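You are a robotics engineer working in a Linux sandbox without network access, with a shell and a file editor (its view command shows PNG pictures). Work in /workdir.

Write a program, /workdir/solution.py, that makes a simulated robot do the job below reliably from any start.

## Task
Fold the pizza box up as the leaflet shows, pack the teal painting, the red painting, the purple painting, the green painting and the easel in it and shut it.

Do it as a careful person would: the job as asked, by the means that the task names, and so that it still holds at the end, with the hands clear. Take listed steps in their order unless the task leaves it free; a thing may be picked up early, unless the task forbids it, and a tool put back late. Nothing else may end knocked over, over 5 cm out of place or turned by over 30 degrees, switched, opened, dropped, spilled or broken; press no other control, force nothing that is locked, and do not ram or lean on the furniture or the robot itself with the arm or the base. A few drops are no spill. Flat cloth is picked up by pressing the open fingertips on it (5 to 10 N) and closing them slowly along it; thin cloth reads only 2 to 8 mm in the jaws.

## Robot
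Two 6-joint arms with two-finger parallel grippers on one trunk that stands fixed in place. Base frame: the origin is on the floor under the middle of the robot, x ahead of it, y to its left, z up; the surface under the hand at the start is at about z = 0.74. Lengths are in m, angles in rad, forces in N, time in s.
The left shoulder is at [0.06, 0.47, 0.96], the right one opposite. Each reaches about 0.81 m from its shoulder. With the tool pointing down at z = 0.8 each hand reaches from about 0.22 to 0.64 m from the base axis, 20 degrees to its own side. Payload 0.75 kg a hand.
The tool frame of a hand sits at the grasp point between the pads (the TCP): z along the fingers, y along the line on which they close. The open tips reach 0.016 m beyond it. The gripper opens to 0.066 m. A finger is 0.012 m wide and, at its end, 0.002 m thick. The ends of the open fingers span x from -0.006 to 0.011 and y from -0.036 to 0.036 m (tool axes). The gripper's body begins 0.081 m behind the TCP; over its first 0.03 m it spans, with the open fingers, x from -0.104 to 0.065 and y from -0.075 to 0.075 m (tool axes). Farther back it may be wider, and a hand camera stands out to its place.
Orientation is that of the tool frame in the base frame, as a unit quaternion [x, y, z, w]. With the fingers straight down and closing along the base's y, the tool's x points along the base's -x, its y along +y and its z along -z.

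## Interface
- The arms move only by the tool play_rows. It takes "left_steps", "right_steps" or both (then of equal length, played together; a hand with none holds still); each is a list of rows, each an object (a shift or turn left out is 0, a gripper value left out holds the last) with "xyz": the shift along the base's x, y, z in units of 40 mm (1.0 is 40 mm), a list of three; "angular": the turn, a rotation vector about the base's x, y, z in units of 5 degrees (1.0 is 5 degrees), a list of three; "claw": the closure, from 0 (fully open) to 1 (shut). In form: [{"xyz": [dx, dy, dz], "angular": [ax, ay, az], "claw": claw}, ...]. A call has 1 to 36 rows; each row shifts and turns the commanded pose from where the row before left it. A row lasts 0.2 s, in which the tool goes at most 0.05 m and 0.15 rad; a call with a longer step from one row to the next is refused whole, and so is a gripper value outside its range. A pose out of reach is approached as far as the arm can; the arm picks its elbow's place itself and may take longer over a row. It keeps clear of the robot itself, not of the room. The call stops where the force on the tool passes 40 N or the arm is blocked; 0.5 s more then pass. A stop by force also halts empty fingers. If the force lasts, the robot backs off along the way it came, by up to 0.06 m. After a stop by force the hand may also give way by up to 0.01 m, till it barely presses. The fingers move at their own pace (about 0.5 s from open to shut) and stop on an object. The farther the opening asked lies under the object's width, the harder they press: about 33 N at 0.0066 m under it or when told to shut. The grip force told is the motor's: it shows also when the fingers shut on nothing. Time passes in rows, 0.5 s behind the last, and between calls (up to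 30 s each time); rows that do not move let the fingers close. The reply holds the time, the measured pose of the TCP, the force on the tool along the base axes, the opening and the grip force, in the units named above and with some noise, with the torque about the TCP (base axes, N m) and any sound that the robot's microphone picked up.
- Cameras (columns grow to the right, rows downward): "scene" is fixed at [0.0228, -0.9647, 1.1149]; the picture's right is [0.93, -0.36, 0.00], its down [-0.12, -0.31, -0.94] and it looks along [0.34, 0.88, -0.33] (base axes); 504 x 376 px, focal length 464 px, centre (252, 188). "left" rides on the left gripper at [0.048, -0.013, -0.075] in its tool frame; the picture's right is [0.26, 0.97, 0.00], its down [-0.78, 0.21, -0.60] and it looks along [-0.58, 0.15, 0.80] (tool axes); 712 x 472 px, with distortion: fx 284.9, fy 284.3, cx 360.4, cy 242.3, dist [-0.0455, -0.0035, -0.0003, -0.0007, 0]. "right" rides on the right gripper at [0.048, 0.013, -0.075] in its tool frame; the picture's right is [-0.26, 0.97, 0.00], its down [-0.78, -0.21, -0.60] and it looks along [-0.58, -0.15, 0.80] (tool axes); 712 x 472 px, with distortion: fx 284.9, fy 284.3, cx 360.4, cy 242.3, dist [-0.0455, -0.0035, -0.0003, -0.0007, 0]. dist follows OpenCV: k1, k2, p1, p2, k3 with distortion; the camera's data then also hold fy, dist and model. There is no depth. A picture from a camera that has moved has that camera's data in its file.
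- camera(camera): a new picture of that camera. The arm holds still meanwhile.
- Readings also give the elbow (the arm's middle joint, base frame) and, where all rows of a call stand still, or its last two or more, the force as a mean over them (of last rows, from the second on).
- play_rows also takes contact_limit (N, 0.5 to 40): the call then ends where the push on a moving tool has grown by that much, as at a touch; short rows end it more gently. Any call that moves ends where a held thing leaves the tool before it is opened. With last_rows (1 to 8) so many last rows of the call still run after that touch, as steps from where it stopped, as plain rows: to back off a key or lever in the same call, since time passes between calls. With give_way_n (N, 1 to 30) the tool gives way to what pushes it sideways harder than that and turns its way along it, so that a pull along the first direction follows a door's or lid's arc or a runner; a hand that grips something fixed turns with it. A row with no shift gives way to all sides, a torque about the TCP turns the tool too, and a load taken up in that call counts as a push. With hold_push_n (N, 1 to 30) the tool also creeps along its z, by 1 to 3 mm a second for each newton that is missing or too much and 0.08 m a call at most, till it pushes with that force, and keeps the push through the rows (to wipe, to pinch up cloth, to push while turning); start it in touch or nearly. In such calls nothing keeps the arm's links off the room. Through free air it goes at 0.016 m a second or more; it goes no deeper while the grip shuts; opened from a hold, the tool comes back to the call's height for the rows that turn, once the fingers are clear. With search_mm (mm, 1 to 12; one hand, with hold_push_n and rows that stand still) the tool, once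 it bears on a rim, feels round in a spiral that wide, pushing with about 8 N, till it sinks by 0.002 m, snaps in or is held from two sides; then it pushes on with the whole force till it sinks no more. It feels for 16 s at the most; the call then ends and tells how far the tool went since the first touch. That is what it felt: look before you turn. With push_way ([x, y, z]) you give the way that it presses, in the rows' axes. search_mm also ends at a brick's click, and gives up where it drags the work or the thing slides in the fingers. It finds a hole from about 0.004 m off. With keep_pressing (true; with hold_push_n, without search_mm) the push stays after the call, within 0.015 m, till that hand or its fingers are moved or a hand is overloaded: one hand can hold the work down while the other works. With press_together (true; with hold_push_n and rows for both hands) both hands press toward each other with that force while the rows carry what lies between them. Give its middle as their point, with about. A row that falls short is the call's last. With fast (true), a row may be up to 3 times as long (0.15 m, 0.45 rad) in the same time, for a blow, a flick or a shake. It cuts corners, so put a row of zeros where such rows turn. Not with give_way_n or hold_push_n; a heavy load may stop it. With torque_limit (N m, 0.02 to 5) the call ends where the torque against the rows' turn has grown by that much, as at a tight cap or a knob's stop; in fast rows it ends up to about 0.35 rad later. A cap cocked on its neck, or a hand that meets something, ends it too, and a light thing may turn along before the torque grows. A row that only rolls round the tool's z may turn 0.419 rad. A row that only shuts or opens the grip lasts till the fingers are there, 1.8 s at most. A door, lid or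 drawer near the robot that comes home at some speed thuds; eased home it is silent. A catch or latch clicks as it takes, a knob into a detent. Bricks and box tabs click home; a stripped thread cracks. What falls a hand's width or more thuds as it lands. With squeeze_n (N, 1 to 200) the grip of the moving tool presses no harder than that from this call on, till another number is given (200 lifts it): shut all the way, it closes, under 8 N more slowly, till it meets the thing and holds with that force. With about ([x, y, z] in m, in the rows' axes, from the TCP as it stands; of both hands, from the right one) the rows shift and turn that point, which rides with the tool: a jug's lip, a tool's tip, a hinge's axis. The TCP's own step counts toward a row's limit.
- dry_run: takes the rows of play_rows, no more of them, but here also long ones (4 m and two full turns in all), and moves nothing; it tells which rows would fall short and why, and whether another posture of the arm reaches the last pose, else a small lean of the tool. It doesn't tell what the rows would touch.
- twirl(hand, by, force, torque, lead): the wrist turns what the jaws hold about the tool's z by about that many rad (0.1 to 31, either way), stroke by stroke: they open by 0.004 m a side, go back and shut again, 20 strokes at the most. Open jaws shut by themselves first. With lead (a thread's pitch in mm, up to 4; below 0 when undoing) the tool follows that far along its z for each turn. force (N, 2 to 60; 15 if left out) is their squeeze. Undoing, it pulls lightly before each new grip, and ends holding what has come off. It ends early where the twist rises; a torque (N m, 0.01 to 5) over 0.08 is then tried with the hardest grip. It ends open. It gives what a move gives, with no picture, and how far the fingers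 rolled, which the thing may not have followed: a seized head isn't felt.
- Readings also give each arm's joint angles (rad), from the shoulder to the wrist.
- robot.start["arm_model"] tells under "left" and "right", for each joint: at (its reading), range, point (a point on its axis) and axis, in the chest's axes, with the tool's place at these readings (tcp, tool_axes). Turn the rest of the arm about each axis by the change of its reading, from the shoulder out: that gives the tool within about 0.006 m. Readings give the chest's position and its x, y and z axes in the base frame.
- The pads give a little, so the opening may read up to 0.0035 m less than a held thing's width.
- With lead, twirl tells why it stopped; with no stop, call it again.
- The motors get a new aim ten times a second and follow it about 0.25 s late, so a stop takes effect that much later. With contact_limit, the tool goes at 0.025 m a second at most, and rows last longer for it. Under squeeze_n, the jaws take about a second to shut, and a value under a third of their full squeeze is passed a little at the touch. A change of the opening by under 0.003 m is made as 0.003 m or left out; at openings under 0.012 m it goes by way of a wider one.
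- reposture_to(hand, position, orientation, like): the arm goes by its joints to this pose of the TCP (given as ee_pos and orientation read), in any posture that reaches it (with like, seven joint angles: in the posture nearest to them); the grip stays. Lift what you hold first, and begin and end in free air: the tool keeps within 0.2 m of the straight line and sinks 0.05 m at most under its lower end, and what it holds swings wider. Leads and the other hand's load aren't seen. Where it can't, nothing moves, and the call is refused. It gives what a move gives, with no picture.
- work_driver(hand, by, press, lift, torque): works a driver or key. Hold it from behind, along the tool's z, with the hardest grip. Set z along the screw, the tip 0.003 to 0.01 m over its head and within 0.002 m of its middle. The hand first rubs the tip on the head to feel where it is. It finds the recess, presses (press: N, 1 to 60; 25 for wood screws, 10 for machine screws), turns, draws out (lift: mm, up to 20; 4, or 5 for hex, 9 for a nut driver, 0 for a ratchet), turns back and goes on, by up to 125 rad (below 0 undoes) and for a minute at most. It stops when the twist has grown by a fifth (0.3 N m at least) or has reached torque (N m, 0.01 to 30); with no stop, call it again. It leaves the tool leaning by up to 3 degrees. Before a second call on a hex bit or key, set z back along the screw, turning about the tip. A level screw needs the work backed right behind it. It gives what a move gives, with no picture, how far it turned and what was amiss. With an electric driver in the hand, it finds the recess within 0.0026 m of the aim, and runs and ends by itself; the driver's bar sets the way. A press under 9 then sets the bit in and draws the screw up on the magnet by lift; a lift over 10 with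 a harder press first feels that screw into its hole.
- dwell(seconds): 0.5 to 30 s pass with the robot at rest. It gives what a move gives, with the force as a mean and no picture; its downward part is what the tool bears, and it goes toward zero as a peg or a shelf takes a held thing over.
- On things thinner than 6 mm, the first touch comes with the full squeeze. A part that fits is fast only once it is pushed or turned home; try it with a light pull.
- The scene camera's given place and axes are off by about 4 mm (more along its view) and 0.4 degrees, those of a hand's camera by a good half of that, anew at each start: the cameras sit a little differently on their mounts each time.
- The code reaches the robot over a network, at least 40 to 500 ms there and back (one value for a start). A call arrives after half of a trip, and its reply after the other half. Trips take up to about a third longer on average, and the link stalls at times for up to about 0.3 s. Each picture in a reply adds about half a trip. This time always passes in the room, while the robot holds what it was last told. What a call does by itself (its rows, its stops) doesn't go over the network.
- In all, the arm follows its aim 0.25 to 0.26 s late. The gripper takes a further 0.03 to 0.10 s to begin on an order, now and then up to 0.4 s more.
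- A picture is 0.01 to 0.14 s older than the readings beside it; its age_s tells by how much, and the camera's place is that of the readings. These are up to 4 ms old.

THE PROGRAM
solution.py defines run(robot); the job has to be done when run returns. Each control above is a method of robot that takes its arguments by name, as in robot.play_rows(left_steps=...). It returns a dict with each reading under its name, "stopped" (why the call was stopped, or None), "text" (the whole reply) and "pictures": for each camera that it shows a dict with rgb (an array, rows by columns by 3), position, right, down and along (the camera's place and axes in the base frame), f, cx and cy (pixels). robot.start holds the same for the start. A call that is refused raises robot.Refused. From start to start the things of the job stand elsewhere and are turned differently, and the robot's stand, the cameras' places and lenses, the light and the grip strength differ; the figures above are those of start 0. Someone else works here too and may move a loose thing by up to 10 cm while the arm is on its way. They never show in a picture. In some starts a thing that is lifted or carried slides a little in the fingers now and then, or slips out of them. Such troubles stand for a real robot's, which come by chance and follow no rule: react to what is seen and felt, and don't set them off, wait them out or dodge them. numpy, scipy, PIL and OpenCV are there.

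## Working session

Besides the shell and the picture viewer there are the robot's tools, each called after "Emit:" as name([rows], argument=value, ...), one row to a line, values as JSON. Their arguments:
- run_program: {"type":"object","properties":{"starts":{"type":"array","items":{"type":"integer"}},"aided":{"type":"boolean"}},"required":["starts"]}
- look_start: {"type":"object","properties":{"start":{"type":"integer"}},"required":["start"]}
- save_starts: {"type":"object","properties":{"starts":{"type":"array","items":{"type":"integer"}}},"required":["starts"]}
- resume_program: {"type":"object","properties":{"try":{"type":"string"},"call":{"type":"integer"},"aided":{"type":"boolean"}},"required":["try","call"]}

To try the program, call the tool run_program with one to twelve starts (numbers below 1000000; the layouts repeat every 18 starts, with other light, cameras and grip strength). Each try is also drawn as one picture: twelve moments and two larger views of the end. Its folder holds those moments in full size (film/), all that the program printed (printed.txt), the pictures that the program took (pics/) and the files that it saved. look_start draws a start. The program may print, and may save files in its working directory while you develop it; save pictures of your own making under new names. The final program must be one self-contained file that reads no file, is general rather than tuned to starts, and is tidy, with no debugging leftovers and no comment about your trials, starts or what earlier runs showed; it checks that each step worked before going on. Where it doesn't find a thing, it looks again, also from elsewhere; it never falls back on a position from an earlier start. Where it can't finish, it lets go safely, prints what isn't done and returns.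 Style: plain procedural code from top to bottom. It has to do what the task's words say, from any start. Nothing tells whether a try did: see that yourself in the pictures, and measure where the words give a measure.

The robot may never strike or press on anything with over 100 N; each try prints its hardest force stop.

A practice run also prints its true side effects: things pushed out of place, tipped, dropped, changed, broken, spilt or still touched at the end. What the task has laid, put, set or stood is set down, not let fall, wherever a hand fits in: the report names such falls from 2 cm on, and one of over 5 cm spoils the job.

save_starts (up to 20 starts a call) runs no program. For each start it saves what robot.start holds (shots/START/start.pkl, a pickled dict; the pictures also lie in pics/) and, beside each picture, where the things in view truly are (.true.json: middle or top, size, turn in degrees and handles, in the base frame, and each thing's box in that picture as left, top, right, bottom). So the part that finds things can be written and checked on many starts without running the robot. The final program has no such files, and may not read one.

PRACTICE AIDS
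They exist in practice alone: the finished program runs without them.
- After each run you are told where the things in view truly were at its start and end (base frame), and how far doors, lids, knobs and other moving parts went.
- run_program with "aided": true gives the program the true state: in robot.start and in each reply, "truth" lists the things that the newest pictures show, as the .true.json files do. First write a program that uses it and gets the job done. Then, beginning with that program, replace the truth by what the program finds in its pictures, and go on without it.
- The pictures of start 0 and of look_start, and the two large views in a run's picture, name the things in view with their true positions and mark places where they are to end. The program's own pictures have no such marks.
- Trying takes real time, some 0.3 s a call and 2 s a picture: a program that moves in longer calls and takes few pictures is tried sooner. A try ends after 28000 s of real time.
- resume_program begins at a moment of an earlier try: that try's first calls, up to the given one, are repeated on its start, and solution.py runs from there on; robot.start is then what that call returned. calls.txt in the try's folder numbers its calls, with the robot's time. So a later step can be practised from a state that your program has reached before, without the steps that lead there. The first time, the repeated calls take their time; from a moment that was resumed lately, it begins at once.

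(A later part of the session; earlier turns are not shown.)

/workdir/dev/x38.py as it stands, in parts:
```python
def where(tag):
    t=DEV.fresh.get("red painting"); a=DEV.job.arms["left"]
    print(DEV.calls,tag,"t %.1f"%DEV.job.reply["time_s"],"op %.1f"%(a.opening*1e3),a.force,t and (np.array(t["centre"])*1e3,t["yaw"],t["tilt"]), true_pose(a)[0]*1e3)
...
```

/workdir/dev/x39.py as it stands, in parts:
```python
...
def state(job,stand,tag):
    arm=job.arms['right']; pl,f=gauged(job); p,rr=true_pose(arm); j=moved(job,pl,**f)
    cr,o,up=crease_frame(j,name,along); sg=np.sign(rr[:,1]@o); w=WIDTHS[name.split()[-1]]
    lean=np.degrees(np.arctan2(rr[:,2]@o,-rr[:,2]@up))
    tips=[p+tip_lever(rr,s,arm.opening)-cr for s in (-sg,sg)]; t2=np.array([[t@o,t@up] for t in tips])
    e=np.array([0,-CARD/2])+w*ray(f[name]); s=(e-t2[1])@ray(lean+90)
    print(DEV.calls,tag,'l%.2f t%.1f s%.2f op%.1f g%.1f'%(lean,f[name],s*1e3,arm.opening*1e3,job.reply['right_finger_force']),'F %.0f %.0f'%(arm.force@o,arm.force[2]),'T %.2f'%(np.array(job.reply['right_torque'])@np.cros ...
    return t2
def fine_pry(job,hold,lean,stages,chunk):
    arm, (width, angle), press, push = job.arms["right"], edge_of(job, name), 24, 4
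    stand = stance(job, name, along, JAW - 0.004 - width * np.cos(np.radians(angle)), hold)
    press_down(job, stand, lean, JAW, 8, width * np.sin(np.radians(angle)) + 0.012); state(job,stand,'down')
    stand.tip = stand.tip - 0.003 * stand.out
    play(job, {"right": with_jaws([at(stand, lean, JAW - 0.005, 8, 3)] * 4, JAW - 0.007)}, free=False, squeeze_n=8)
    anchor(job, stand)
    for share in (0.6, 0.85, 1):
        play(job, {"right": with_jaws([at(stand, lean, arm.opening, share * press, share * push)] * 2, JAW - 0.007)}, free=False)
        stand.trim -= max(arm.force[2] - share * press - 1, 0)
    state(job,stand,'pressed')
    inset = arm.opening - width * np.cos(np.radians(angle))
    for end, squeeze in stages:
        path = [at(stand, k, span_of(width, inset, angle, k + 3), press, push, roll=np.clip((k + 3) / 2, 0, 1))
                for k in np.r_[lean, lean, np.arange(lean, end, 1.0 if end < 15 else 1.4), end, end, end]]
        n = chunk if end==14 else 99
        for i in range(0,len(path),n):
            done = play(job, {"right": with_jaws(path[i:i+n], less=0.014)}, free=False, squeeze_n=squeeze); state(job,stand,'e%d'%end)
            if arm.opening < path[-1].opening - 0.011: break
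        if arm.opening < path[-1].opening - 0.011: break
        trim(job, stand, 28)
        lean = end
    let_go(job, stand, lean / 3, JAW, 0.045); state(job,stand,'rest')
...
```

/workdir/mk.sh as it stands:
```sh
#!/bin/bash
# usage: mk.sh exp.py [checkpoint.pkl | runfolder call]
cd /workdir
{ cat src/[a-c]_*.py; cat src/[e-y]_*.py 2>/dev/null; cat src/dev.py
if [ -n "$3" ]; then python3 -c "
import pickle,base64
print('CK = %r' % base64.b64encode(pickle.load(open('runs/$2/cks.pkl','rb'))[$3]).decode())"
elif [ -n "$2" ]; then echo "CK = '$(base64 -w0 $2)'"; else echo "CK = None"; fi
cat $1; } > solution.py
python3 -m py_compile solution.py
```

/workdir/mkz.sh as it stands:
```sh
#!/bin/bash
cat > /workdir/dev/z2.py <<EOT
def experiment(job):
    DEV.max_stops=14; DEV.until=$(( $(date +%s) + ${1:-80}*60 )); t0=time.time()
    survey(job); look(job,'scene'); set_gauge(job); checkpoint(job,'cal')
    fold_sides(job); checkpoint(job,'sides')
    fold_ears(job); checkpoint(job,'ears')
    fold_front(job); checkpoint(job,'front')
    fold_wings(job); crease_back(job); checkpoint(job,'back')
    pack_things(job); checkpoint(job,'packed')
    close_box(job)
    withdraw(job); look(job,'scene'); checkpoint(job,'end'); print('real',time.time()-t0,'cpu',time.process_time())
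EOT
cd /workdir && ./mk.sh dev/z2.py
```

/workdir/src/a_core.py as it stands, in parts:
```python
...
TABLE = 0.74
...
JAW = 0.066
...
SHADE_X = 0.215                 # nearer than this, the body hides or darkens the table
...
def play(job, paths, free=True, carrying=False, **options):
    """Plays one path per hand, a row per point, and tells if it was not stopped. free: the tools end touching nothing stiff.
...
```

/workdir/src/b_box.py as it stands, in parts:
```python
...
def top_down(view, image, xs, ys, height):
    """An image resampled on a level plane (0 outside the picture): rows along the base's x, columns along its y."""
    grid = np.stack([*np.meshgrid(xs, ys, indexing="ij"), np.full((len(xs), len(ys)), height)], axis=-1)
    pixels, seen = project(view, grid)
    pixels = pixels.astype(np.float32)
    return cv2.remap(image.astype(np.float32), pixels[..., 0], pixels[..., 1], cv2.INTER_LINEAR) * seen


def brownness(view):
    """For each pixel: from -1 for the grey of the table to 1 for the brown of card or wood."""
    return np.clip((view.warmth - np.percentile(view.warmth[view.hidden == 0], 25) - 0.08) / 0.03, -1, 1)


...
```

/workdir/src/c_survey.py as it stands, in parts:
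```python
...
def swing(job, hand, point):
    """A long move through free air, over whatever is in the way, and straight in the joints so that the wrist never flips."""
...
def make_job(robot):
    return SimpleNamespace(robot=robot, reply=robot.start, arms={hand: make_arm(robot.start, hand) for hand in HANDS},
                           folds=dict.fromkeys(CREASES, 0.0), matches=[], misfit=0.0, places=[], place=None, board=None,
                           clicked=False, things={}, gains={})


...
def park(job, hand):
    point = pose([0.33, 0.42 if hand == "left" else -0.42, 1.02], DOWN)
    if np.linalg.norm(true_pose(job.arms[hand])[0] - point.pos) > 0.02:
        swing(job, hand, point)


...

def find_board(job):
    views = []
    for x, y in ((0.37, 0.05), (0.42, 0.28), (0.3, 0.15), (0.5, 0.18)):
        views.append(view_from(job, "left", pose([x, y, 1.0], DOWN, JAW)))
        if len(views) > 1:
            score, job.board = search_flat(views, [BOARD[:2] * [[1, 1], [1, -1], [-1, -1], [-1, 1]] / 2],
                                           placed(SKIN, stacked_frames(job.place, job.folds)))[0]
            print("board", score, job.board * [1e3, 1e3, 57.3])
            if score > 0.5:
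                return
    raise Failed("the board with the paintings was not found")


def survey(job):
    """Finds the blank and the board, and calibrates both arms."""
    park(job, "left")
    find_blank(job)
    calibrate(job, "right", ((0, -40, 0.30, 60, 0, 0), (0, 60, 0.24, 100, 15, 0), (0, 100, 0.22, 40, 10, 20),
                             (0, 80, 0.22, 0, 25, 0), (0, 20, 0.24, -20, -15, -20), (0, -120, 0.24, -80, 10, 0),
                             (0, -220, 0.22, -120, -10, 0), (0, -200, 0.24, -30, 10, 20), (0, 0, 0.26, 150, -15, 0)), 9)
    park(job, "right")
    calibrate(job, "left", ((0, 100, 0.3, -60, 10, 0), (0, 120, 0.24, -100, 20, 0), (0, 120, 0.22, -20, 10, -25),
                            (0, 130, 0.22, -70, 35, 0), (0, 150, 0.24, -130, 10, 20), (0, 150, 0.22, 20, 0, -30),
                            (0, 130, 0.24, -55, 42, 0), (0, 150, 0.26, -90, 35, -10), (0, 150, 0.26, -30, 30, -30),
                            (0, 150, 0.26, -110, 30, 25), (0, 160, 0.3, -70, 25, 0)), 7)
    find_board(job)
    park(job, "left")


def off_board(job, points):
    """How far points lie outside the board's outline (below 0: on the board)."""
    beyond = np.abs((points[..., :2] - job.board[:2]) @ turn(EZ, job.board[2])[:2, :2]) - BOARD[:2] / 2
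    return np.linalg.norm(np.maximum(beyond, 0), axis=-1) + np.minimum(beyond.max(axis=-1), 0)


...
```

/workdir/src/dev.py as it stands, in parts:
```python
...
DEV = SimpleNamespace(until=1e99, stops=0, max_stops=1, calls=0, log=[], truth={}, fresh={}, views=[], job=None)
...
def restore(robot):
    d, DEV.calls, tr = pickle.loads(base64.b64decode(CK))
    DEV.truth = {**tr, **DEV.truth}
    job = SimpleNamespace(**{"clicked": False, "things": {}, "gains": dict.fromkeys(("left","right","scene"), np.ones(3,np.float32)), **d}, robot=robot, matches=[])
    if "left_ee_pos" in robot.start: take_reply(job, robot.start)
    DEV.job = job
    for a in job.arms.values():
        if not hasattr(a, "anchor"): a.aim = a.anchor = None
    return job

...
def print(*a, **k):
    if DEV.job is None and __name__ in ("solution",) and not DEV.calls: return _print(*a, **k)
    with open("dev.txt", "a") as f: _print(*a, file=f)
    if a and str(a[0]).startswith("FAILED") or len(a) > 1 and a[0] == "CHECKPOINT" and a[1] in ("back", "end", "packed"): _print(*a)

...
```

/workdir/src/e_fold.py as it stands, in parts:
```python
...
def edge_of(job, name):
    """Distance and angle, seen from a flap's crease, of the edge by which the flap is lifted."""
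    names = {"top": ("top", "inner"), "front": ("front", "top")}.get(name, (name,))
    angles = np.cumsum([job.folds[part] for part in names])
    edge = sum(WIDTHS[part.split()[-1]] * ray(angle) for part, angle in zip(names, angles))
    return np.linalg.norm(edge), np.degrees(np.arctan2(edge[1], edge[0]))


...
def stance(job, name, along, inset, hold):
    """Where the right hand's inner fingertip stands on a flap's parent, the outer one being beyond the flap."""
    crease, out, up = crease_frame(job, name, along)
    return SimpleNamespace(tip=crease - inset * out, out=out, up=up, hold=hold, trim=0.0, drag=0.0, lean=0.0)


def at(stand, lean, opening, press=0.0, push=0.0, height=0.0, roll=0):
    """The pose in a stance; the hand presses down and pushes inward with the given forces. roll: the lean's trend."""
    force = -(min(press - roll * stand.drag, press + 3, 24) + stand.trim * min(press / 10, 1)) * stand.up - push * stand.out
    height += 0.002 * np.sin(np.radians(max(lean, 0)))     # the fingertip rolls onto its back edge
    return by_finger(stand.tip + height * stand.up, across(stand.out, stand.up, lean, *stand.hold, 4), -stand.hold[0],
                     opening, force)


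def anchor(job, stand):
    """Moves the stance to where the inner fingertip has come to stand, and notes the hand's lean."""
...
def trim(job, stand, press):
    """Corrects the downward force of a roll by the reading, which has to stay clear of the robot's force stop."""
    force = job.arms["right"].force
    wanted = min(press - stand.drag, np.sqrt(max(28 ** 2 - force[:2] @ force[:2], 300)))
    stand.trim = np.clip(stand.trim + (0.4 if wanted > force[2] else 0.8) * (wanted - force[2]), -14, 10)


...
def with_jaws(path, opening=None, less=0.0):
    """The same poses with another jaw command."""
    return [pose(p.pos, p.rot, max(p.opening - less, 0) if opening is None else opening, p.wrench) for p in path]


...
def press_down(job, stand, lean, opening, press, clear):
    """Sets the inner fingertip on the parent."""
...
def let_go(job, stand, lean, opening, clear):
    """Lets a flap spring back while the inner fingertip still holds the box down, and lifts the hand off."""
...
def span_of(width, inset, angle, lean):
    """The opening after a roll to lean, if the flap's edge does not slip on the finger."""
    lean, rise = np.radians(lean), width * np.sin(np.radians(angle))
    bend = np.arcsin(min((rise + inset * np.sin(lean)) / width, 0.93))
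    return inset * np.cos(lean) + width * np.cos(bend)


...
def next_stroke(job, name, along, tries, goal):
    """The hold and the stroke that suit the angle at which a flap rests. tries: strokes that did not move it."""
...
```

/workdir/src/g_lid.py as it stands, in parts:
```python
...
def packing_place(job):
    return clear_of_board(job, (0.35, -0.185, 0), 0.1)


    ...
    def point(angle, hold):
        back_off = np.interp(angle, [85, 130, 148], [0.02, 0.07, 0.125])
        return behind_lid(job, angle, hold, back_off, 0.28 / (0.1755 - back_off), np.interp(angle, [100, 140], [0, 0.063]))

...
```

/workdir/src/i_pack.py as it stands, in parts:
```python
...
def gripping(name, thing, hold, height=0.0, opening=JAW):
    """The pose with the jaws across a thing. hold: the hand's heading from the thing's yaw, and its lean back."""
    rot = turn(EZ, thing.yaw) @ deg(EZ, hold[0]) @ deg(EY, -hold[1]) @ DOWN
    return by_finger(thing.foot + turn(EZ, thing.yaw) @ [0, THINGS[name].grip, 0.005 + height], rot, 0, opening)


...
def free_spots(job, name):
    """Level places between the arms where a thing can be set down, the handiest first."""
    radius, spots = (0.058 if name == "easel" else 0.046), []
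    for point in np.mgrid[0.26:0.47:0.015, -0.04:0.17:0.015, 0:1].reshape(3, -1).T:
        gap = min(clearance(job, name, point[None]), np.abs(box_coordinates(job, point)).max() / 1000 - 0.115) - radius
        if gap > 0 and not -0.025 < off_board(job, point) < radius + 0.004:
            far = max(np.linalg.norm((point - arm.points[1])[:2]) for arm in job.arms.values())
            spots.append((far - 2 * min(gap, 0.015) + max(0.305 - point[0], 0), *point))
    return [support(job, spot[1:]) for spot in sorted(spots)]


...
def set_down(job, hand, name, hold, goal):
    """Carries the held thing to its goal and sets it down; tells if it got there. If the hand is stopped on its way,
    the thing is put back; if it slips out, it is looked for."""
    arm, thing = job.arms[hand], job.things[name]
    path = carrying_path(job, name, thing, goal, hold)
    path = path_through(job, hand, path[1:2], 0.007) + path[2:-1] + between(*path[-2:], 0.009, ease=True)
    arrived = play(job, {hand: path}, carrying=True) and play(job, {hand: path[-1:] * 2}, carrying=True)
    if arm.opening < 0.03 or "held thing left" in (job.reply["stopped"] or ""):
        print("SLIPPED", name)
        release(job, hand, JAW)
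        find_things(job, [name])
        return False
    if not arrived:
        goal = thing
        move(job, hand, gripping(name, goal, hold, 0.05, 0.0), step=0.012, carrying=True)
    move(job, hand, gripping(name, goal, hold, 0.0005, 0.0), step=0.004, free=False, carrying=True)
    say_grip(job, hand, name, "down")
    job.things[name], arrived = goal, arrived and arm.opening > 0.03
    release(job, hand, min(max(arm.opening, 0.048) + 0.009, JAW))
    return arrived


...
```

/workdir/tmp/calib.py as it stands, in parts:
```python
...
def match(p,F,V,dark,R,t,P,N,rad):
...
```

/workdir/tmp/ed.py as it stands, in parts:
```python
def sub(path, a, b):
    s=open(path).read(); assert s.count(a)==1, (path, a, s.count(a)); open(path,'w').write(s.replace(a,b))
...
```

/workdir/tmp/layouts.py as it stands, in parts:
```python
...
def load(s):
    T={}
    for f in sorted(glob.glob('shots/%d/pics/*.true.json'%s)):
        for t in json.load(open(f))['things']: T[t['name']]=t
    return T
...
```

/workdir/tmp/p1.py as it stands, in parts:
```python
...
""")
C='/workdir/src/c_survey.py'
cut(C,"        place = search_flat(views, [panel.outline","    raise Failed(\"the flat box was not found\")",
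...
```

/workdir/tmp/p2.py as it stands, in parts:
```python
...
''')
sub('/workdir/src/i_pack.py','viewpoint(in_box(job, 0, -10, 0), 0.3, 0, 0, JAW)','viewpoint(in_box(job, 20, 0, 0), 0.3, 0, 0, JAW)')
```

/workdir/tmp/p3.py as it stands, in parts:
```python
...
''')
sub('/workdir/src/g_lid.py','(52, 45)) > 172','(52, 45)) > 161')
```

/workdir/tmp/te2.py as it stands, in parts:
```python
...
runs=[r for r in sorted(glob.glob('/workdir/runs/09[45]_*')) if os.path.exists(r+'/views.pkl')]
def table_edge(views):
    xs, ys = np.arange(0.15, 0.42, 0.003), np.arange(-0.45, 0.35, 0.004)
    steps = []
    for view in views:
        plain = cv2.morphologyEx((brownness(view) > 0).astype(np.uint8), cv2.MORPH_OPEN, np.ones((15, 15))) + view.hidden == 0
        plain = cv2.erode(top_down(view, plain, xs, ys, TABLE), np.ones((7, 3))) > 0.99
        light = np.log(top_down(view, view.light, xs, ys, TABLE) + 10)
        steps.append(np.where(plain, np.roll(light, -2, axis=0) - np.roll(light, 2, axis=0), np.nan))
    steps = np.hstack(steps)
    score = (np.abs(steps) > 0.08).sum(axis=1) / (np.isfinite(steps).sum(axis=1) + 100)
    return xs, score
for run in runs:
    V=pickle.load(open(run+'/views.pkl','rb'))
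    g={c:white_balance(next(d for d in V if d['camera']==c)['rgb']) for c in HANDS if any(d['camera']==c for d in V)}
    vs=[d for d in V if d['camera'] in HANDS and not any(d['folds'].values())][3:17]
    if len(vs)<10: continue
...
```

```bash
cd /workdir && cat src/h_find.py src/f_hem.py; cat tmp/ed.py; cat tmp/fake.py; cat runs/099*/dev.txt
```

```text
# ---------------------------------------------------------------- finding the paintings and the easel

def bar(a, b, width, low, high):
    """The corners of a level bar from a to b (mm)."""
    aside = width / 2 * unit([a[1] - b[1], b[0] - a[0]])
    return np.array([[*(end + side * aside), z] for end in np.array([a, b]) for side in (-1, 1) for z in (low, high)]) / 1000


def painting(hues, slot):
    return SimpleNamespace(bars=[bar((0, -25), (0, 25), 50, 0, 16)], hues=hues, period=90, grip=0.0, slot=slot)


# Each thing: its shape, its hues, the turn after which it looks the same, where along its y it is gripped
# across its x, and its place in the box (mm).
THINGS = {"teal painting": painting((150, 228), (57, -35)), "red painting": painting((-10, 58), (0, -35)),
          "purple painting": painting((240, 352), (-57, -35)), "green painting": painting((62, 150), (-48, 31)),
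          "easel": SimpleNamespace(bars=[bar((-20, -42), (-7, 38), 6, 4, 10), bar((20, -42), (7, 38), 6, 4, 10),
                                         bar((-26, -22), (26, -22), 9, 10, 18), bar((-13, 22), (13, 22), 8, 10, 14),
                                         bar((0, -38), (0, 32), 6, 0, 5)], hues=(-5, 45), period=360, grip=-0.022, slot=(35, 31))}


def evidence(view, name, on_table=False):
    """For each pixel: 1 if it has a thing's colour, and not that of the table, the board or the card; below 0 if it has
    another; 0 if glare or the fingers hide it. On the bare table, any brown counts for the easel."""
    tint = np.log((view.smooth[..., :2] + 6) / (view.smooth[..., 1:] + 6))
    grey = np.median(np.vstack([tint[(np.abs(view.warmth) < 0.06) & (view.hidden == 0)], [[-0.02, -0.04]] * 2000]), axis=0)
    woody = (np.abs(tint - grey - [0.19, 0.28]) < [0.07, 0.08]).all(axis=2)
    wood = np.median(np.vstack([tint[woody], [grey + [0.19, 0.28]] * 5000]), axis=0)
    hue = cv2.cvtColor(view.smooth / 255, cv2.COLOR_RGB2HSV)[..., 0]
    low, high = THINGS[name].hues
    if name == "easel":
        redder = tint[..., 0] - wood[0]
        strength = np.minimum((redder + (0.04 if on_table else -0.04)) / 0.07, (0.45 - redder) / 0.1)
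    else:
        between = np.clip((tint - grey) @ (wood - grey) / np.sum((wood - grey) ** 2), 0, 1.15)
        strength = (np.linalg.norm(tint - grey - between[..., None] * (wood - grey), axis=2) - 0.1) / (0.25 if low < 0 else 0.12)
    glare = (view.smooth.min(axis=2) > 205) | ((view.rgb.max(axis=2) > 250) & (view.smooth.min(axis=2) > 170))
    share = np.clip(strength, 0, 1) * ((hue - low) % 360 < high - low) * (view.light > 20) * ~glare
    return np.maximum((share - 0.25) / 0.75, np.where((view.hidden > 0) | glare, 0, -1))


def match_thing(view, name, colour, near, reach, cell, yaws):
    """The best match of a thing's outline, as seen at near (x, y, height of its foot), within reach of there:
    score, x, y and yaw."""
    half, steps = int(0.075 / cell), np.arange(-int(reach / cell) - int(0.075 / cell), int(reach / cell) + int(0.075 / cell) + 1)
    level, eye = near[2] + 0.012, view.pos - near - 0.012 * EZ
    votes, best = top_down(view, colour, near[0] + cell * steps, near[1] + cell * steps, level), (-np.inf,)
    if name != "easel":
        votes = cv2.morphologyEx(votes, cv2.MORPH_CLOSE, np.ones((1 + 2 * int(0.004 / cell),) * 2))
    for yaw in yaws:
        shape = np.zeros((2 * half + 1,) * 2, np.uint8)
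        for corners in THINGS[name].bars:
            corners = corners @ turn(EZ, yaw).T - 0.012 * EZ
            flat = eye[:2] + (corners[:, :2] - eye[:2]) * eye[2] / (eye[2] - corners[:, 2:])
            cv2.fillConvexPoly(shape, cv2.convexHull(np.round(16 * (flat[:, ::-1] / cell + half)).astype(np.int32)), 1, shift=4)
        around = cv2.dilate(shape, np.ones((1 + 2 * int(0.007 / cell),) * 2)) - shape
        score = (cv2.matchTemplate(votes, shape.astype(np.float32), cv2.TM_CCORR)
                 - cv2.matchTemplate(np.maximum(votes, 0), around.astype(np.float32), cv2.TM_CCORR)) / shape.sum()
        spot = np.unravel_index(score.argmax(), score.shape)
        best = max(best, (score.max(), *(near[:2] + cell * steps[half + np.array(spot)]), yaw))
    return best


def box_coordinates(job, point):
    """x and y of a point in the box frame, in mm."""
    return 1000 * (np.asarray(point)[:2] - job.place[:2]) @ turn(EZ, job.place[2])[:2, :2]


def support(job, point):
    """The point below this one on the board, the box's floor or the table."""
    height = BOARD[2] if off_board(job, np.asarray(point)) < 0 else CARD if np.abs(box_coordinates(job, point)).max() < 96 else 0
    return np.r_[point[:2], TABLE + height]


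def find_thing(job, view, name, near, reach):
    """Where a picture shows a thing within reach of a point: its foot and yaw, and the score of the match."""
    period = THINGS[name].period
    _, x, y, yaw = match_thing(view, name, evidence(view, name), np.r_[near[:2], TABLE + 0.006], reach, 0.003,
                               np.radians(np.arange(0, period, 10)))
    colour = evidence(view, name, support(job, (x, y))[2] == TABLE and off_board(job, np.array([x, y])) > 0.04)
    yaws = np.radians(np.arange(0, period, 6))
    for reach, cell in ((0.02, 0.0015), (0.005, 0.0007)):
        foot = support(job, (x, y))
        score, x, y, yaw = match_thing(view, name, colour, foot, reach, cell, yaws)
        yaws = yaw + np.radians(np.arange(-6, 7))
    return SimpleNamespace(foot=np.r_[x, y, foot[2]], yaw=yaw, score=score)


def find_things(job, names):
    """Looks over the table, from more and more places, until these things have been seen well."""
    best = {}
    for number, (hand, x, y) in enumerate((("left", 0.38, 0.1), ("left", 0.38, 0.3), ("left", 0.52, 0.2), ("left", 0.27, 0.05),
                                           ("left", 0.27, 0.35), ("right", 0.3, -0.15), ("right", 0.42, -0.1), ("right", 0.3, -0.4))):
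        park(job, other_hand(hand))
        view = view_from(job, hand, pose([x, y, 1.0], DOWN, JAW))
        for name in names:
            thing = find_thing(job, view, name, (x + 0.08, y), 0.3)
            if thing.score > max(best[name].score if name in best else 0, 0.4):
                best[name] = thing
        if len(best) == len(names) and (min(thing.score for thing in best.values()) > 0.65 or number > 1):
            job.things.update(best)
            for name in names: tell_thing(job, name, "found")
            return
    raise Failed("not found: the " + ", the ".join(name for name in names if name not in best))


def see_thing(job, hand, name, reach):
    """Measures a thing anew from where the hand is; tells how far it is from where it was thought to be."""
    old = job.things[name]
    thing = find_thing(job, look(job, hand), name, old.foot, reach)
    if thing.score < 0.35:
        print("not seen", name, thing.score)
        return np.inf
    period = np.radians(THINGS[name].period)
    turned = (thing.yaw - old.yaw + period / 2) % period - period / 2
    thing.yaw, job.things[name] = old.yaw + turned, thing
    tell_thing(job, name, "seen")
    return np.linalg.norm(thing.foot - old.foot) + 0.05 * abs(turned)


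# ---------------------------------------------------------------- the front wall

def on_inner(front, top, inner, reach):
    """(y, z) in the box frame of a point on the inner wall's outer face, reach from its crease."""
    angles = np.cumsum([front, top, inner])
    return (mm(91.5, 1.5) + WIDTHS["front"] * ray(angles[0]) + WIDTHS["top"] * ray(angles[1]) + reach * ray(angles[2])
            + CARD / 2 * ray(angles[2] - 90))


def from_front(job, hold, tip, opening=0.0, force=(0, 0), lean=42, along=0):
    """The left hand's pose, leaning out over the front wall, with the lower fingertip at (y, z) in the box frame."""
    box_rot = box_frame(job.place)[0]
    return by_finger(in_box(job, along, *(1000 * tip)), across(box_rot[:, 1], EZ, -lean, *hold), hold[0], opening,
                     box_rot @ np.r_[0, force])


def fingertip(job, hand, finger):
    """(y, z) in the box frame of a fingertip's inner edge."""
    pos, rot = true_pose(job.arms[hand])
    box_rot, origin = box_frame(job.place)
    return (box_rot.T @ (pos + tip_lever(rot, finger, job.arms[hand].opening) - origin))[1:]


def scoop(job, lean):
    """The left hand's way in, and its path from there, on which the lower finger swings the front wall upright.
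    While that wall lies on the table, the finger gets under the inner wall, close to their crease."""
    def point(angle, radius, force=0.0):
        return from_front(job, (1, 0), mm(91.5, 1.5) + radius * ray(angle), JAW, force * ray(angle + 90), lean, -40)

    lying = job.folds["front"] < 18
    first = 5 + job.folds["front"] if lying else max(job.folds["front"] - 25, 10)
    radii, last = ((0.064, 0.058), 99) if lying else ((0.042, 0.036), 90)
    under, out = point(first, radii[0]), box_frame(job.place)[0][:, 1]
    way = [pose(under.pos + ahead * out + up * EZ, under.rot, JAW) for ahead, up in ((0.06, 0.07), (0.043, 0.011), (0.02, 0.006), (0, 0))]
    return way, [point(angle, np.interp(angle, [15, 60], radii), np.interp(angle, [first, first + 25], [0, 4]))
                 for angle in np.r_[np.arange(first, last, 3), last, last]]


def lay(job, lean):
    """The left hand's main poses as its upper finger lays the inner wall over the ears, while the lower one
    keeps the front wall upright."""
    def point(y, z, opening, force, pitch):
        return from_front(job, (1, pitch), mm(y, z) + opening * ray(-lean), opening, force, lean, -68)

    wide, narrow = mm(38, 28) / ray(lean)[0]
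    return [point(175, 64, wide, (0, 0), 0), point(120, 64, wide, (-1, 0), -4), point(80, 63, wide, (-5, -2), -10),
            point(56, 60, wide, (-4, -6), -10), point(65, 50, narrow, (-4, -8), -10), point(65, 46, narrow, (-3, -10), -10)]


def lay_over(job):
    """While the right hand holds the floor down, the left one creases the front wall, lays the inner wall over the ears
    and keeps it there. Tells if its fingertips have come to rest on those two walls."""
    room, lean = roomiest((41, 45, 49), lambda lean: min(ease_of(job.arms["left"], lay(job, lean)),
                                                         ease_of(job.arms["left"], scoop(job, lean)[1][::8])))
    print("scoop", lean, room)
    way, path = scoop(job, lean)
    hold_down(job, "right", [(-10, -35)], 22, (20,))
    swing(job, "left", way[0])
    done = move(job, "left", *way[1:], step=0.012)
    say2(job, "start", "left")
    done = done and play(job, {"left": path}, free=False)
    say2(job, "scooped", "left")
    if done:
        retreat = [from_front(job, (1, 0), mm(y, z), JAW, lean=lean, along=x) for x, y, z in ((-40, 125, 64), (-50, 215, 66))]
        move(job, "left", *retreat, lay(job, lean)[0], step=0.008)
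        say2(job, "back", "left")
    for point in lay(job, lean)[1:]:
        done = done and move(job, "left", point, step=0.003, free=False)
        say2(job, "over", "left")
    lift_off(job, "right", 0.09)
    return done and 0.036 < fingertip(job, "left", -1)[1] < 0.068


def straddle(job, angle, gap, press, height=0.0):
    """The right hand's pose with one fingertip on the inner wall, which has turned by angle in all, and the other
    finger before the front wall. At first the hand leans away from the left one."""
    lean, pitch = (np.interp(angle, [185, 205, 230], values) for values in ((-12, -3, 10), (20, 20, 8)))
    tip = on_inner(90, 90, angle - 180, 0.036)
    stand, span = stance(job, "front", 48, 0, (1, pitch)), mm(93, 50) - tip
    stand.tip = in_box(job, 48, *(1000 * tip))
    opening = max(span @ ray(lean) - 0.087 * max(span @ ray(lean + 90), 0), span[0] / ray(lean)[0]) + gap
    return at(stand, lean, min(opening, JAW), press, height=height)


def back_off(job, hand):
    """Draws a hand back along its fingers, and a little up."""
    pos, rot = true_pose(job.arms[hand])
    move(job, hand, pose(pos + 0.005 * EZ - 0.004 * rot[:, 2], rot), pose(pos + 0.01 * EZ - 0.09 * rot[:, 2], rot), step=0.012)


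def slide_tabs_in(job):
    """With the two walls shut in its jaws, the right hand slides down along them, which takes the tabs into their slots."""
    arm = job.arms["right"]
    play(job, {"right": with_jaws([straddle(job, 270, 0, 8)] * 5, 0)}, free=False, squeeze_n=200)
    say2(job, "shut")
    pos, rot = true_pose(arm)
    for squeeze, press in ((9, 8), (9, 14), (9, 20), (12, 25)):
        if job.clicked or fingertip(job, "right", -1)[1] < 0.008:
            break
        pos[2] = true_pose(arm)[0][2]
        play(job, {"right": [pose(pos, rot, 0.0, np.r_[-press * EZ, 0, 0, 0])] * 5}, free=False, squeeze_n=squeeze)
        say2(job, "slide %d" % press)


def squeeze_wall(job):
    """The right hand takes the inner wall over from the left, and draws it against the front wall."""
    def turning(first, last, gaps, press):
        return {"right": [straddle(job, angle, np.interp(angle, [first, last - 5], gaps), min(angle - 182, press))
                          for angle in np.r_[np.arange(first, last, 2.5), last, last]]}

    arm = job.arms["right"]
    swing(job, "right", straddle(job, 185, 0.016, 0, 0.045))
    move(job, "right", straddle(job, 185, 0.016, 0, 0.008), step=0.012)
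    done = play(job, turning(185, 205, (0.016, 0), 8), free=False, squeeze_n=25)
    say2(job, "205")
    back_off(job, "left")
    done = done and play(job, turning(205, 271, (-0.002, -0.002), 8), free=False)
    say2(job, "271")
    if done and 0.007 < arm.opening < 0.024 and fingertip(job, "right", -1)[1] < 0.032:
        slide_tabs_in(job)
    pos, rot = true_pose(arm)
    pos, inward = pos + 0.003 * EZ, -box_frame(job.place)[0][:, 1]
    play(job, {"right": [pose(pos, rot, min(arm.opening + wider, JAW)) for wider in (0.005, 0.011, 0.017, 0.017)]}, free=False, squeeze_n=200)
    if not job.clicked:
        move(job, "right", pose(pos + 0.02 * EZ + 0.005 * inward, rot, JAW), pose(pos + 0.06 * EZ + 0.02 * inward, rot, JAW), step=0.006)
    lift_off(job, "right")


def press_tabs(job, along):
    """Presses on the top of the front wall, so that the tabs go all the way into their slots."""
    def point(height, force=0):
        rot = box_frame(job.place)[0] @ deg(EY, -15) @ deg(EZ, 90) @ DOWN
        return by_finger(in_box(job, along, 86, 52) + height * EZ, rot, 0, 0.0, -force * EZ)

    swing(job, "right", point(0.04))
    move(job, "right", point(0.006), step=0.012)
    settle(job, "right", point(0.006))
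    for force in (10, 19, 24, 28):
        done = move(job, "right", point(0, force), step=0.004, free=False)
        say2(job, "tabs %d" % force)
        if not done or job.arms["right"].force[2] > 27 or abs(fingertip(job, "right", 0)[1] - 0.052) > 0.006:
            break
    lift_off(job, "right", 0.05)


def locate_front(job, states, spread):
    """Measures the box, and how its front wall, the wall's top and the inner wall rest, from these first guesses."""
    hover = at(stance(job, "front", 0, 0.0, (1, 0)), 0, JAW, height=0.11)
    locate(job, hover, [dict(zip(("front", "top", "inner"), state)) for state in states], dict(front=spread, top=spread))


def fold_front(job):
    """The front wall up, and its top and the inner wall rolled over the ears until the tabs sit in their slots."""
    home, sprung = (90, 82, 98), [(0, 32, 1), (10, 60, 2), (30, 45, 3), (50, 45, 10), (51, 52, 58)]
    if job.folds["top"] < 25:
        raise_flap(job, "top", 0, 31, folding_place(job))
        checkpoint(job, "top")
    job.clicked = False
    for _ in range(5):
        bring_box(job, clear_of_board(job, (0.372, -0.235, 0), 0.18))
        locate_front(job, [[job.folds[name] for name in ("front", "top", "inner")]], 2)
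        if lay_over(job):
            job.folds.update(front=90.0, top=65.0, inner=30.0)
            squeeze_wall(job)
        else:
            back_off(job, "left")
        park(job, "left")
        locate_front(job, [home] if job.clicked else [home] + sprung, 0.5 if job.clicked else 10)
        for along in (0, 50, -50):
            if job.folds["front"] > 75:
                press_tabs(job, along)
            if job.clicked:
                job.folds.update(dict.fromkeys(("front", "top", "inner", "far side", "near side", "far front ear", "near front ear"), 89.5))
                return
        if job.folds["front"] > 75:
            locate_front(job, sprung[3:], 5)
    raise Failed("the tabs did not click into their slots")
def sub(path, a, b):
    s=open(path).read(); assert s.count(a)==1, (path, a, s.count(a)); open(path,'w').write(s.replace(a,b))
def cut(path, first, last, new):
    """replace from the line starting with first up to (not including) the text last (None: end)"""
    s=open(path).read(); i=s.index(first); j=len(s) if last is None else s.index(last, i+1); open(path,'w').write(s[:i]+new+s[j:])
import sys,pickle,json
sys.path.insert(0,'/workdir')
import solution as S
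from solution import *
s=int(sys.argv[1])
st=pickle.load(open('/workdir/shots/%d/start.pkl'%s,'rb')); T={}
for cam in ('scene','right','left'):
    d=json.load(open('/workdir/shots/%d/pics/000_%s.true.json'%(s,cam))); T.update({t['name']:t for t in (d if isinstance(d,list) else d['things'])})
st.pop('truth',None)
class R:
    start=st; Refused=ValueError; t=0; n=0
    def reply(self):
        r=dict(self.last); r['time_s']=self.t; r['text']=''; r['stopped']=None; return r
    def play_rows(self,left_steps=None,right_steps=None,**k):
        self.t+=0.7+0.2*len(left_steps or right_steps); self.n+=1
        for h,rows in (('left',left_steps),('right',right_steps)):
            if rows:
                assert all(np.linalg.norm(r['xyz'])<=1.25 and np.linalg.norm(r['angular'])*5<8.6 for r in rows)
                a=job.arms[h]; q=a.q
                tq=solve_joints(a,a.aim.pos,a.aim.rot,posture_for(a,a.aim.pos,a.aim.rot))[0]; q=tq-joint_error(a.flaw,weight_torques(a,tq))
                p,r=chain(a,q)[:2]; self.last[h+'_ee_pos']=p; self.last[h+'_orientation']=Rotation.from_matrix(r).as_quat(); self.last[h+'_joint angles']=np.insert(q,2,0)
                o=(1-rows[-1]['claw'])*JAW
                self.last[h+'_opening']=0.049 if o<0.01 and self.last[h+'_opening']>0.04 and packing else o
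        return self.reply()
    def camera(self,camera): return dict(pictures=st['pictures'])
    def dwell(self,seconds): self.t+=seconds; return self.reply()
robot=R(); robot.last=dict(st); job=make_job(robot); b=T['mini painting board']; packing=True
S.print=print=S._print
job.board=np.r_[b['centre'][:2],np.radians(b['yaw']+90)]; job.place=packing_place(job)
job.folds.update(dict.fromkeys(CREASES,90.)); job.folds.update(back=33.,lid=10.,flap=45.)
first={n:SimpleNamespace(foot=np.r_[T[n]['centre'][:2],0.749],yaw=np.radians(T[n]['yaw'])) for n in THINGS}
S.find_thing=lambda job,view,name,near,reach: SimpleNamespace(foot=job.things.get(name,first[name]).foot.copy(),yaw=job.things.get(name,first[name]).yaw,score=0.9)
S.locate=lambda job,hover,*a: swing(job,'right',hover)
S.tell_thing=lambda *a:None
pack_things(job); print(robot.t,robot.n); packing=False
S.say2=S.tell=lambda *a:None
def ov(job,guesses,free): job.folds.update(guesses[0])
S.overview=ov
close_box(job); withdraw(job); print(robot.t,robot.n)
125 l0 l0.11 t0.0 s-0.74 op66.0 g0.0 F -2 4 T 0.01 in -13.9 -0.87 out 52.1 -0.75
126 k0 l0.10 t0.0 s-0.74 op66.0 g0.2 F -3 9 T -0.50 in -13.8 -0.87 out 52.2 -0.76
127 k-1 l-0.39 t0.0 s-0.04 op66.0 g0.1 F -3 13 T -0.36 in -13.9 -1.03 out 52.1 -1.49
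128 k-2 l-1.31 t0.0 s1.10 op65.8 g0.1 F -2 16 T -0.40 in -14.0 -1.18 out 51.8 -2.68
129 k-3 l-2.31 t0.0 s2.28 op65.8 g0.0 F -3 17 T 0.71 in -13.9 -1.27 out 51.8 -3.93
130 k-4 l-3.22 t0.0 s2.22 op65.8 g0.1 F -3 19 T 0.90 in -14.0 -0.22 out 51.7 -3.92
131 k-5 l-4.30 t0.0 s2.15 op66.0 g0.1 F -1 28 T 1.22 in -14.2 1.04 out 51.6 -3.91
132 k-6 l-5.22 t0.0 s1.95 op66.0 g0.0 F -0 33 T 1.43 in -14.0 2.23 out 51.8 -3.78
  STOP 133 stopped in row 3 (right hand): the force on the tool passed its limit at 46 N (the reading
133 k-7 l-6.22 t0.0 s1.80 op65.8 g0.1 F -1 4 T 0.29 in -13.6 3.44 out 51.8 -3.70
134 k-5 l-5.13 t0.0 s1.99 op65.3 g0.1 F 3 25 T 0.67 in -13.3 2.02 out 51.8 -3.82
135 k-3 l-3.05 t0.0 s2.11 op65.0 g0.0 F -0 17 T 0.37 in -13.2 -0.34 out 51.7 -3.80
136 k-1 l-0.90 t0.0 s0.63 op66.0 g0.1 F 3 16 T -0.68 in -13.0 -1.17 out 53.0 -2.21
139 down l-2.95 t0.0 s2.14 op65.8 g0.0 F -1 4 T -0.04 in -16.7 -0.29 out 49.0 -3.68
143 pressed l-2.79 t-0.0 s2.45 op58.5 g0.1 F -2 21 T 0.73 in -11.3 -1.05 out 47.1 -3.90
144 e0 l0.03 t3.3 s2.50 op54.3 g7.4 F 4 20 T -0.71 in -7.5 -1.25 out 46.8 -1.22
145 e7 l6.53 t10.6 s2.25 op53.8 g10.4 F 6 23 T -0.87 in -7.4 -1.17 out 46.0 4.95
146 e14 l6.61 t10.7 s2.27 op53.8 g10.1 F 4 27 T -0.62 in -7.5 -1.20 out 45.9 5.00
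147 e14 l6.61 t10.6 s2.19 op53.8 g10.7 F 3 31 T -0.78 in -7.5 -1.20 out 46.0 5.00
148 e14 l6.61 t10.6 s2.19 op53.8 g10.1 F 4 30 T -0.77 in -7.5 -1.20 out 46.0 5.00
149 e14 l7.35 t11.5 s2.19 op53.8 g10.0 F 7 28 T -0.97 in -7.4 -1.14 out 46.0 5.74
150 e14 l8.33 t12.6 s2.12 op53.8 g9.7 F 8 29 T -0.98 in -7.2 -1.07 out 46.1 6.73
151 e14 l9.39 t13.6 s1.87 op53.8 g10.1 F 8 26 T -0.95 in -7.2 -0.99 out 45.9 7.78
152 e14 l10.37 t14.6 s1.54 op53.6 g10.2 F 5 25 T -0.88 in -7.3 -0.79 out 45.4 8.86
153 e14 l10.78 t14.6 s1.06 op53.6 g9.8 F 6 26 T -0.88 in -7.4 -0.72 out 45.3 9.31
154 e14 l11.85 t0.1 s-12.06 op43.4 g0.1 F 3 21 T -0.58 in -6.7 -0.61 out 35.7 8.30
156 rest l2.04 t0.1 s-49.09 op66.0 g0.1 F 1 -6 T -0.06 in -8.0 45.71 out 58.0 48.05
```

```bash
cd /workdir/tmp && python3 - <<'EOT'
from ed import *
c='/workdir/src/c_survey.py'
sub(c,'''                           clicked=False, things={}, gains={})''','''                           edge=None, clicked=False, things={}, gains={})''')
sub(c,'''def survey(job):
    """Finds the blank and the board, and calibrates both arms."""''','''def table_edge(views):
    """The x of the table's near edge: a step in brightness that runs along y. Unseen, it lies under the body."""
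    xs, ys, steps = np.arange(0.15, 0.42, 0.003), np.arange(-0.45, 0.35, 0.004), []
    for view in views:
        plain = cv2.morphologyEx((brownness(view) > 0).astype(np.uint8), cv2.MORPH_OPEN, np.ones((15, 15))) + view.hidden == 0
        plain = cv2.erode(top_down(view, plain, xs, ys, TABLE), np.ones((7, 3))) > 0.99
        light = np.log(top_down(view, view.light, xs, ys, TABLE) + 10)
        steps.append(np.where(plain, np.roll(light, -2, axis=0) - np.roll(light, 2, axis=0), np.nan))
    steps = np.hstack(steps)[3:-3]
    score = (np.abs(steps) > 0.08).sum(axis=1) / (np.isfinite(steps).sum(axis=1) + 100)
    return xs[3 + score.argmax()] if score.max() > 0.35 else SHADE_X


def survey(job):
    """Finds the blank, the board and the table's edge, and calibrates both arms."""''')
sub(c,'''    find_board(job)
    park(job, "left")
''','''    find_board(job)
    park(job, "left")
    job.edge = table_edge([match.view for _, match in job.matches])
    print("edge", job.edge)
''')
sub('/workdir/src/dev.py','''{"clicked": False, "things": {},''','''{"clicked": False, "edge": 0.25, "things": {},''')
p='/workdir/src/i_pack.py'
sub(p,'''        if gap > 0 and not -0.025 < off_board(job, point) < radius + 0.004:''','''        if gap > 0 and point[0] > job.edge + 0.04 and not -0.025 < off_board(job, point) < radius + 0.004:''')
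g='/workdir/src/g_lid.py'
sub(g,'''(0.35, -0.185, 0), 0.1)''','''(np.clip(job.edge + 0.07, 0.35, 0.37), -0.185, 0), 0.1)''')
sub('/workdir/tmp/fake.py','''job.board=np.r_''','''job.edge=float(sys.argv[2]); job.board=np.r_''')
EOT
cd /workdir && ./mkz.sh && cd tmp && ls ../shots | tr '\n' ' '; for s in 15 ; do python3 fake.py $s 0.297 2>&1 | tail -22; done; grep -h "down\|grip" ../runs/095_start33/dev.txt ../runs/095_start2[0-3]/dev.txt | head -60
```

```text
0 1 10 11 12 13 14 15 16 17 2 3 4 5 6 7 8 9 Traceback (most recent call last):
  File "/workdir/tmp/fake.py", line 27, in <module>
    robot=R(); robot.last=dict(st); job=make_job(robot); b=T['mini painting board']; packing=True
                                                           ~^^^^^^^^^^^^^^^^^^^^^^^
KeyError: 'mini painting board'
646 grip left tip [506.   79.8 750.5] op 49.1 F [-5.   4.3  2. ] t 1619
650 down left tip [305.7   5.8 745.7] op 49.1 F [-1.   2.2  3.2] t 1632
663 grip right tip [306.5   5.9 746.5] op 49.5 F [-3.6 -7.6  3.8] t 1656
666 down right tip [ 405.6 -216.1  749.6] op 49.5 F [-0.2 -1.1  6.7] t 1666
688 grip left tip [540.8 111.3 752.6] op 49.5 F [-3.5  2.8  4.5] t 1700
692 down left tip [304.9   6.1 745.8] op 49.5 F [-1.4  2.7  3.2] t 1713
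636 grip left tip [339.8 343.4 752.4] op 49.6 F [ 1.5 -0.9  4.3] t 1590
640 down left tip [304.8   5.8 746.1] op 49.6 F [-0.2  1.3  3. ] t 1602
654 grip right tip [307.2   3.9 742.6] op 49.3 F [-0.2  1.2  7.4] t 1628
657 down right tip [ 407.1 -221.4  749.2] op 49.3 F [-5.7 -5.   3.9] t 1638
671 grip left tip [309.1 259.2 753.2] op 49.8 F [-2.9  2.4  2.2] t 1661
675 down left tip [305.    5.4 747.3] op 49.8 F [-5.3  9.2  2.9] t 1672
689 grip right tip [305.2   6.1 744.5] op 49.6 F [-4.7 -5.7  2.8] t 1698
692 down right tip [ 349.  -222.2  747.8] op 49.6 F [1.1 0.5 4.2] t 1707
709 grip left tip [430.3 305.5 752.9] op 49.3 F [ 1.8 -1.6  8. ] t 1732
713 down left tip [304.9   5.2 745.3] op 49.3 F [-0.5  1.7  5.9] t 1744
732 grip right tip [272.3  52.4 745.9] op 49.3 F [0.6 0.4 6.1] t 1776
735 down right tip [ 292.5 -222.4  749.3] op 49.3 F [ 0.3 -0.6  8.4] t 1786
754 grip left tip [395.3 223.5 753.9] op 49.3 F [-3.3  2.5  5.6] t 1812
758 down left tip [306.4   4.  747.1] op 49.3 F [-1.8  4.6  3.2] t 1824
772 grip right tip [308.5   3.5 744.1] op 49.3 F [1.6 4.3 7.2] t 1850
775 down right tip [ 302.3 -157.1  748.9] op 49.3 F [0.  0.8 3.9] t 1860
795 grip left tip [477.3 235.4 753.2] op 51.0 F [ 0.4 -0.4  4.1] t 1885
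798 down left tip [297.6  25.  747.6] op 51.0 F [-2.1  4.3  3.4] t 1895
809 grip right tip [299.3  23.5 744.8] op 51.0 F [-4.9 -9.3  1.8] t 1917
812 down right tip [ 362.3 -157.3  748.1] op 51.0 F [-0.9 -1.1  4.5] t 1926
```

```bash
cd /workdir/tmp && python3 - <<'EOT'
from ed import *
sub('fake.py',"st.pop('truth',None)","st.pop('truth',None)\nif len(sys.argv)>3: T=pickle.load(open('/workdir/runs/%s/views.pkl'%sys.argv[3],'rb'))[25]['truth']")
EOT
python3 fake.py 15 0.297 095_start33 2>&1 | tail -22; grep -h "tip\|seen" ../runs/095_start33/dev.txt | tail -22
```

```text
-- purple painting left (0, 0) [350.   5. 740.] -70.0
0 grip left tip [490. 179. 754.] op 49.0 F [0.4 0.3 0.3] t 140
0 down left tip [350.    5.  745.5] op 49.0 F [0.4 0.3 0.3] t 150
-- purple painting right (0, 0) [ 310. -220.  743.] 0.0
0 grip right tip [350.   5. 745.] op 49.0 F [-0.1 -0.2  0.1] t 171
0 down right tip [ 310.  -220.   748.5] op 49.0 F [-0.1 -0.2  0.1] t 181
-- green painting left (0, 0) [350.   5. 740.] -70.0
0 grip left tip [580. 191. 754.] op 49.0 F [0.4 0.3 0.3] t 201
0 down left tip [350.    5.  745.5] op 49.0 F [0.4 0.3 0.3] t 211
-- green painting right (0, 0) [ 319. -154.  743.] 0.0
0 grip right tip [350.   5. 745.] op 49.0 F [-0.1 -0.2  0.1] t 233
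0 down right tip [ 319.  -154.   748.5] op 49.0 F [-0.1 -0.2  0.1] t 242
-- easel left (90, 0) [350.   5. 740.] -160.0
0 grip left tip [524.1 257.2 754. ] op 49.0 F [0.4 0.3 0.3] t 264
0 down left tip [342.5  25.7 745.5] op 49.0 F [0.4 0.3 0.3] t 277
-- easel right (90, 0) [ 402. -154.  743.] -90.0
0 grip right tip [342.5  25.7 745. ] op 49.0 F [-0.1 -0.2  0.1] t 298
0 down right tip [ 380.  -154.   748.5] op 49.0 F [-0.1 -0.2  0.1] t 307
313.90000000000015 127
left (-1, 0) 0.28034727436123674
push (-1, 0) 0.4479789756929786
407.8000000000001 154
638 seen teal  [507.2  79.7 749. ] y7 s0.91 box [165.2 257.7] err [0.5 0.7 0. ] y-1 tilt 0
640 seen teal  [507.2  79.  749. ] y7 s0.90 box [165.1 257. ] err [ 0.5 -0.   0. ] y-1 tilt 0
646 grip left tip [506.   79.8 750.5] op 49.1 F [-5.   4.3  2. ] t 1619
650 down left tip [305.7   5.8 745.7] op 49.1 F [-1.   2.2  3.2] t 1632
656 seen teal  [305.7   5.  740. ] y-159 s0.96 box [-38.2 188.1] err [-0.4  0.4  0. ] y-1 tilt 0
658 seen teal  [305.7   5.  740. ] y-158 s0.96 box [-38.2 188.1] err [-0.4  0.4  0. ] y0 tilt 0
663 grip right tip [306.5   5.9 746.5] op 49.5 F [-3.6 -7.6  3.8] t 1656
666 down right tip [ 405.6 -216.1  749.6] op 49.5 F [-0.2 -1.1  6.7] t 1666
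672 seen teal  [ 408.8 -217.8  743. ] y-90 s0.93 box [ 59.4 -36.6] err [ 1.3 -1.6  0. ] y-2 tilt 0
675 seen red p [595.8  90.3 749. ] y10 s0.59 box [253.7 267. ] err [-0. -1.  0.] y1 tilt 0
677 seen red p [538.  109.8 749. ] y13 s0.52 box [196.4 287.9] err [-2. -1.  0.] y1 tilt 0
680 seen red p [540.3 109.8 749. ] y13 s0.90 box [198.7 287.8] err [ 0.3 -1.   0. ] y1 tilt 0
682 seen red p [540.3 109.8 749. ] y14 s0.89 box [198.7 287.8] err [ 0.3 -1.   0. ] y2 tilt 0
688 grip left tip [540.8 111.3 752.6] op 49.5 F [-3.5  2.8  4.5] t 1700
692 down left tip [304.9   6.1 745.8] op 49.5 F [-1.4  2.7  3.2] t 1713
not seen red painting 0.004616756750754133
```

```bash
cd /workdir/tmp && python3 - <<'EOT'
from ed import *
p='/workdir/src/i_pack.py'
sub(p,'gripping(name, goal, hold, 0.0005, 0.0)','gripping(name, goal, hold, -0.002, 0.0)')
EOT
cd /workdir && python3 - <<'EOT'
s=open('dev/x39.py').read()
head=s[:s.index('def fine_pry')]
open('dev/x40.py','w').write(head+'''def start_pry(job,hold,lean,press,push):
    arm, (width, angle) = job.arms["right"], edge_of(job, name)
    stand = stance(job, name, along, JAW - 0.004 - width * np.cos(np.radians(angle)), hold)
    press_down(job, stand, lean, JAW, 8, width * np.sin(np.radians(angle)) + 0.012); state(job,stand,'down')
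    stand.tip = stand.tip - 0.003 * stand.out
    play(job, {"right": with_jaws([at(stand, lean, JAW - 0.005, 8, 3)] * 4, JAW - 0.007)}, free=False, squeeze_n=8)
    anchor(job, stand)
    for share in (0.6, 0.85, 1):
        play(job, {"right": with_jaws([at(stand, lean, arm.opening, share * press, share * push)] * 2, JAW - 0.007)}, free=False)
        stand.trim -= max(arm.force[2] - share * press - 1, 0)
    state(job,stand,'pressed')
    return stand, arm.opening - width * np.cos(np.radians(angle))
def experiment(job):
    DEV.max_stops=8; arm=job.arms['right']; width,angle=edge_of(job,name); press=24; lean=-3
    hold, room, stroke = next_stroke(job, name, along, 0, 0); firm=0.55/0.0482
    swing(job, "right", at(stance(job, name, along, 0.012, hold), 0, JAW, height=0.09))
    stand,inset=start_pry(job,hold,lean,press,4)
    for end,squeeze,push in ((0.5,8.5,4),(4,11.4,4),(4.1,13,4),(4.2,15,4),(7,15,4),(9,15,4),(11,15,4),(13,15,4),(15,15,4),(15.1,17,4),(15.2,19,4),(15.3,21,4),(15.4,23,4),(15.5,26,4)):
        path = [at(stand, k, span_of(width, inset, angle, k + 3), press, push, roll=np.clip((k + 3) / 2, 0, 1))
                for k in np.r_[lean, lean, np.arange(lean, end, 1.0 if end < 15 else 1.4), end, end, end]]
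        play(job, {"right": with_jaws(path, less=0.014)}, free=False, squeeze_n=squeeze); state(job,stand,'e%.1f q%.0f'%(end,squeeze))
        if arm.opening < path[-1].opening - 0.011: break
        trim(job, stand, 28)
        lean = end
    let_go(job, stand, lean / 3, JAW, 0.045); state(job,stand,'rest')
''')
EOT
./mk.sh dev/x40.py 095_start30 122
```

```text
(no output)
```

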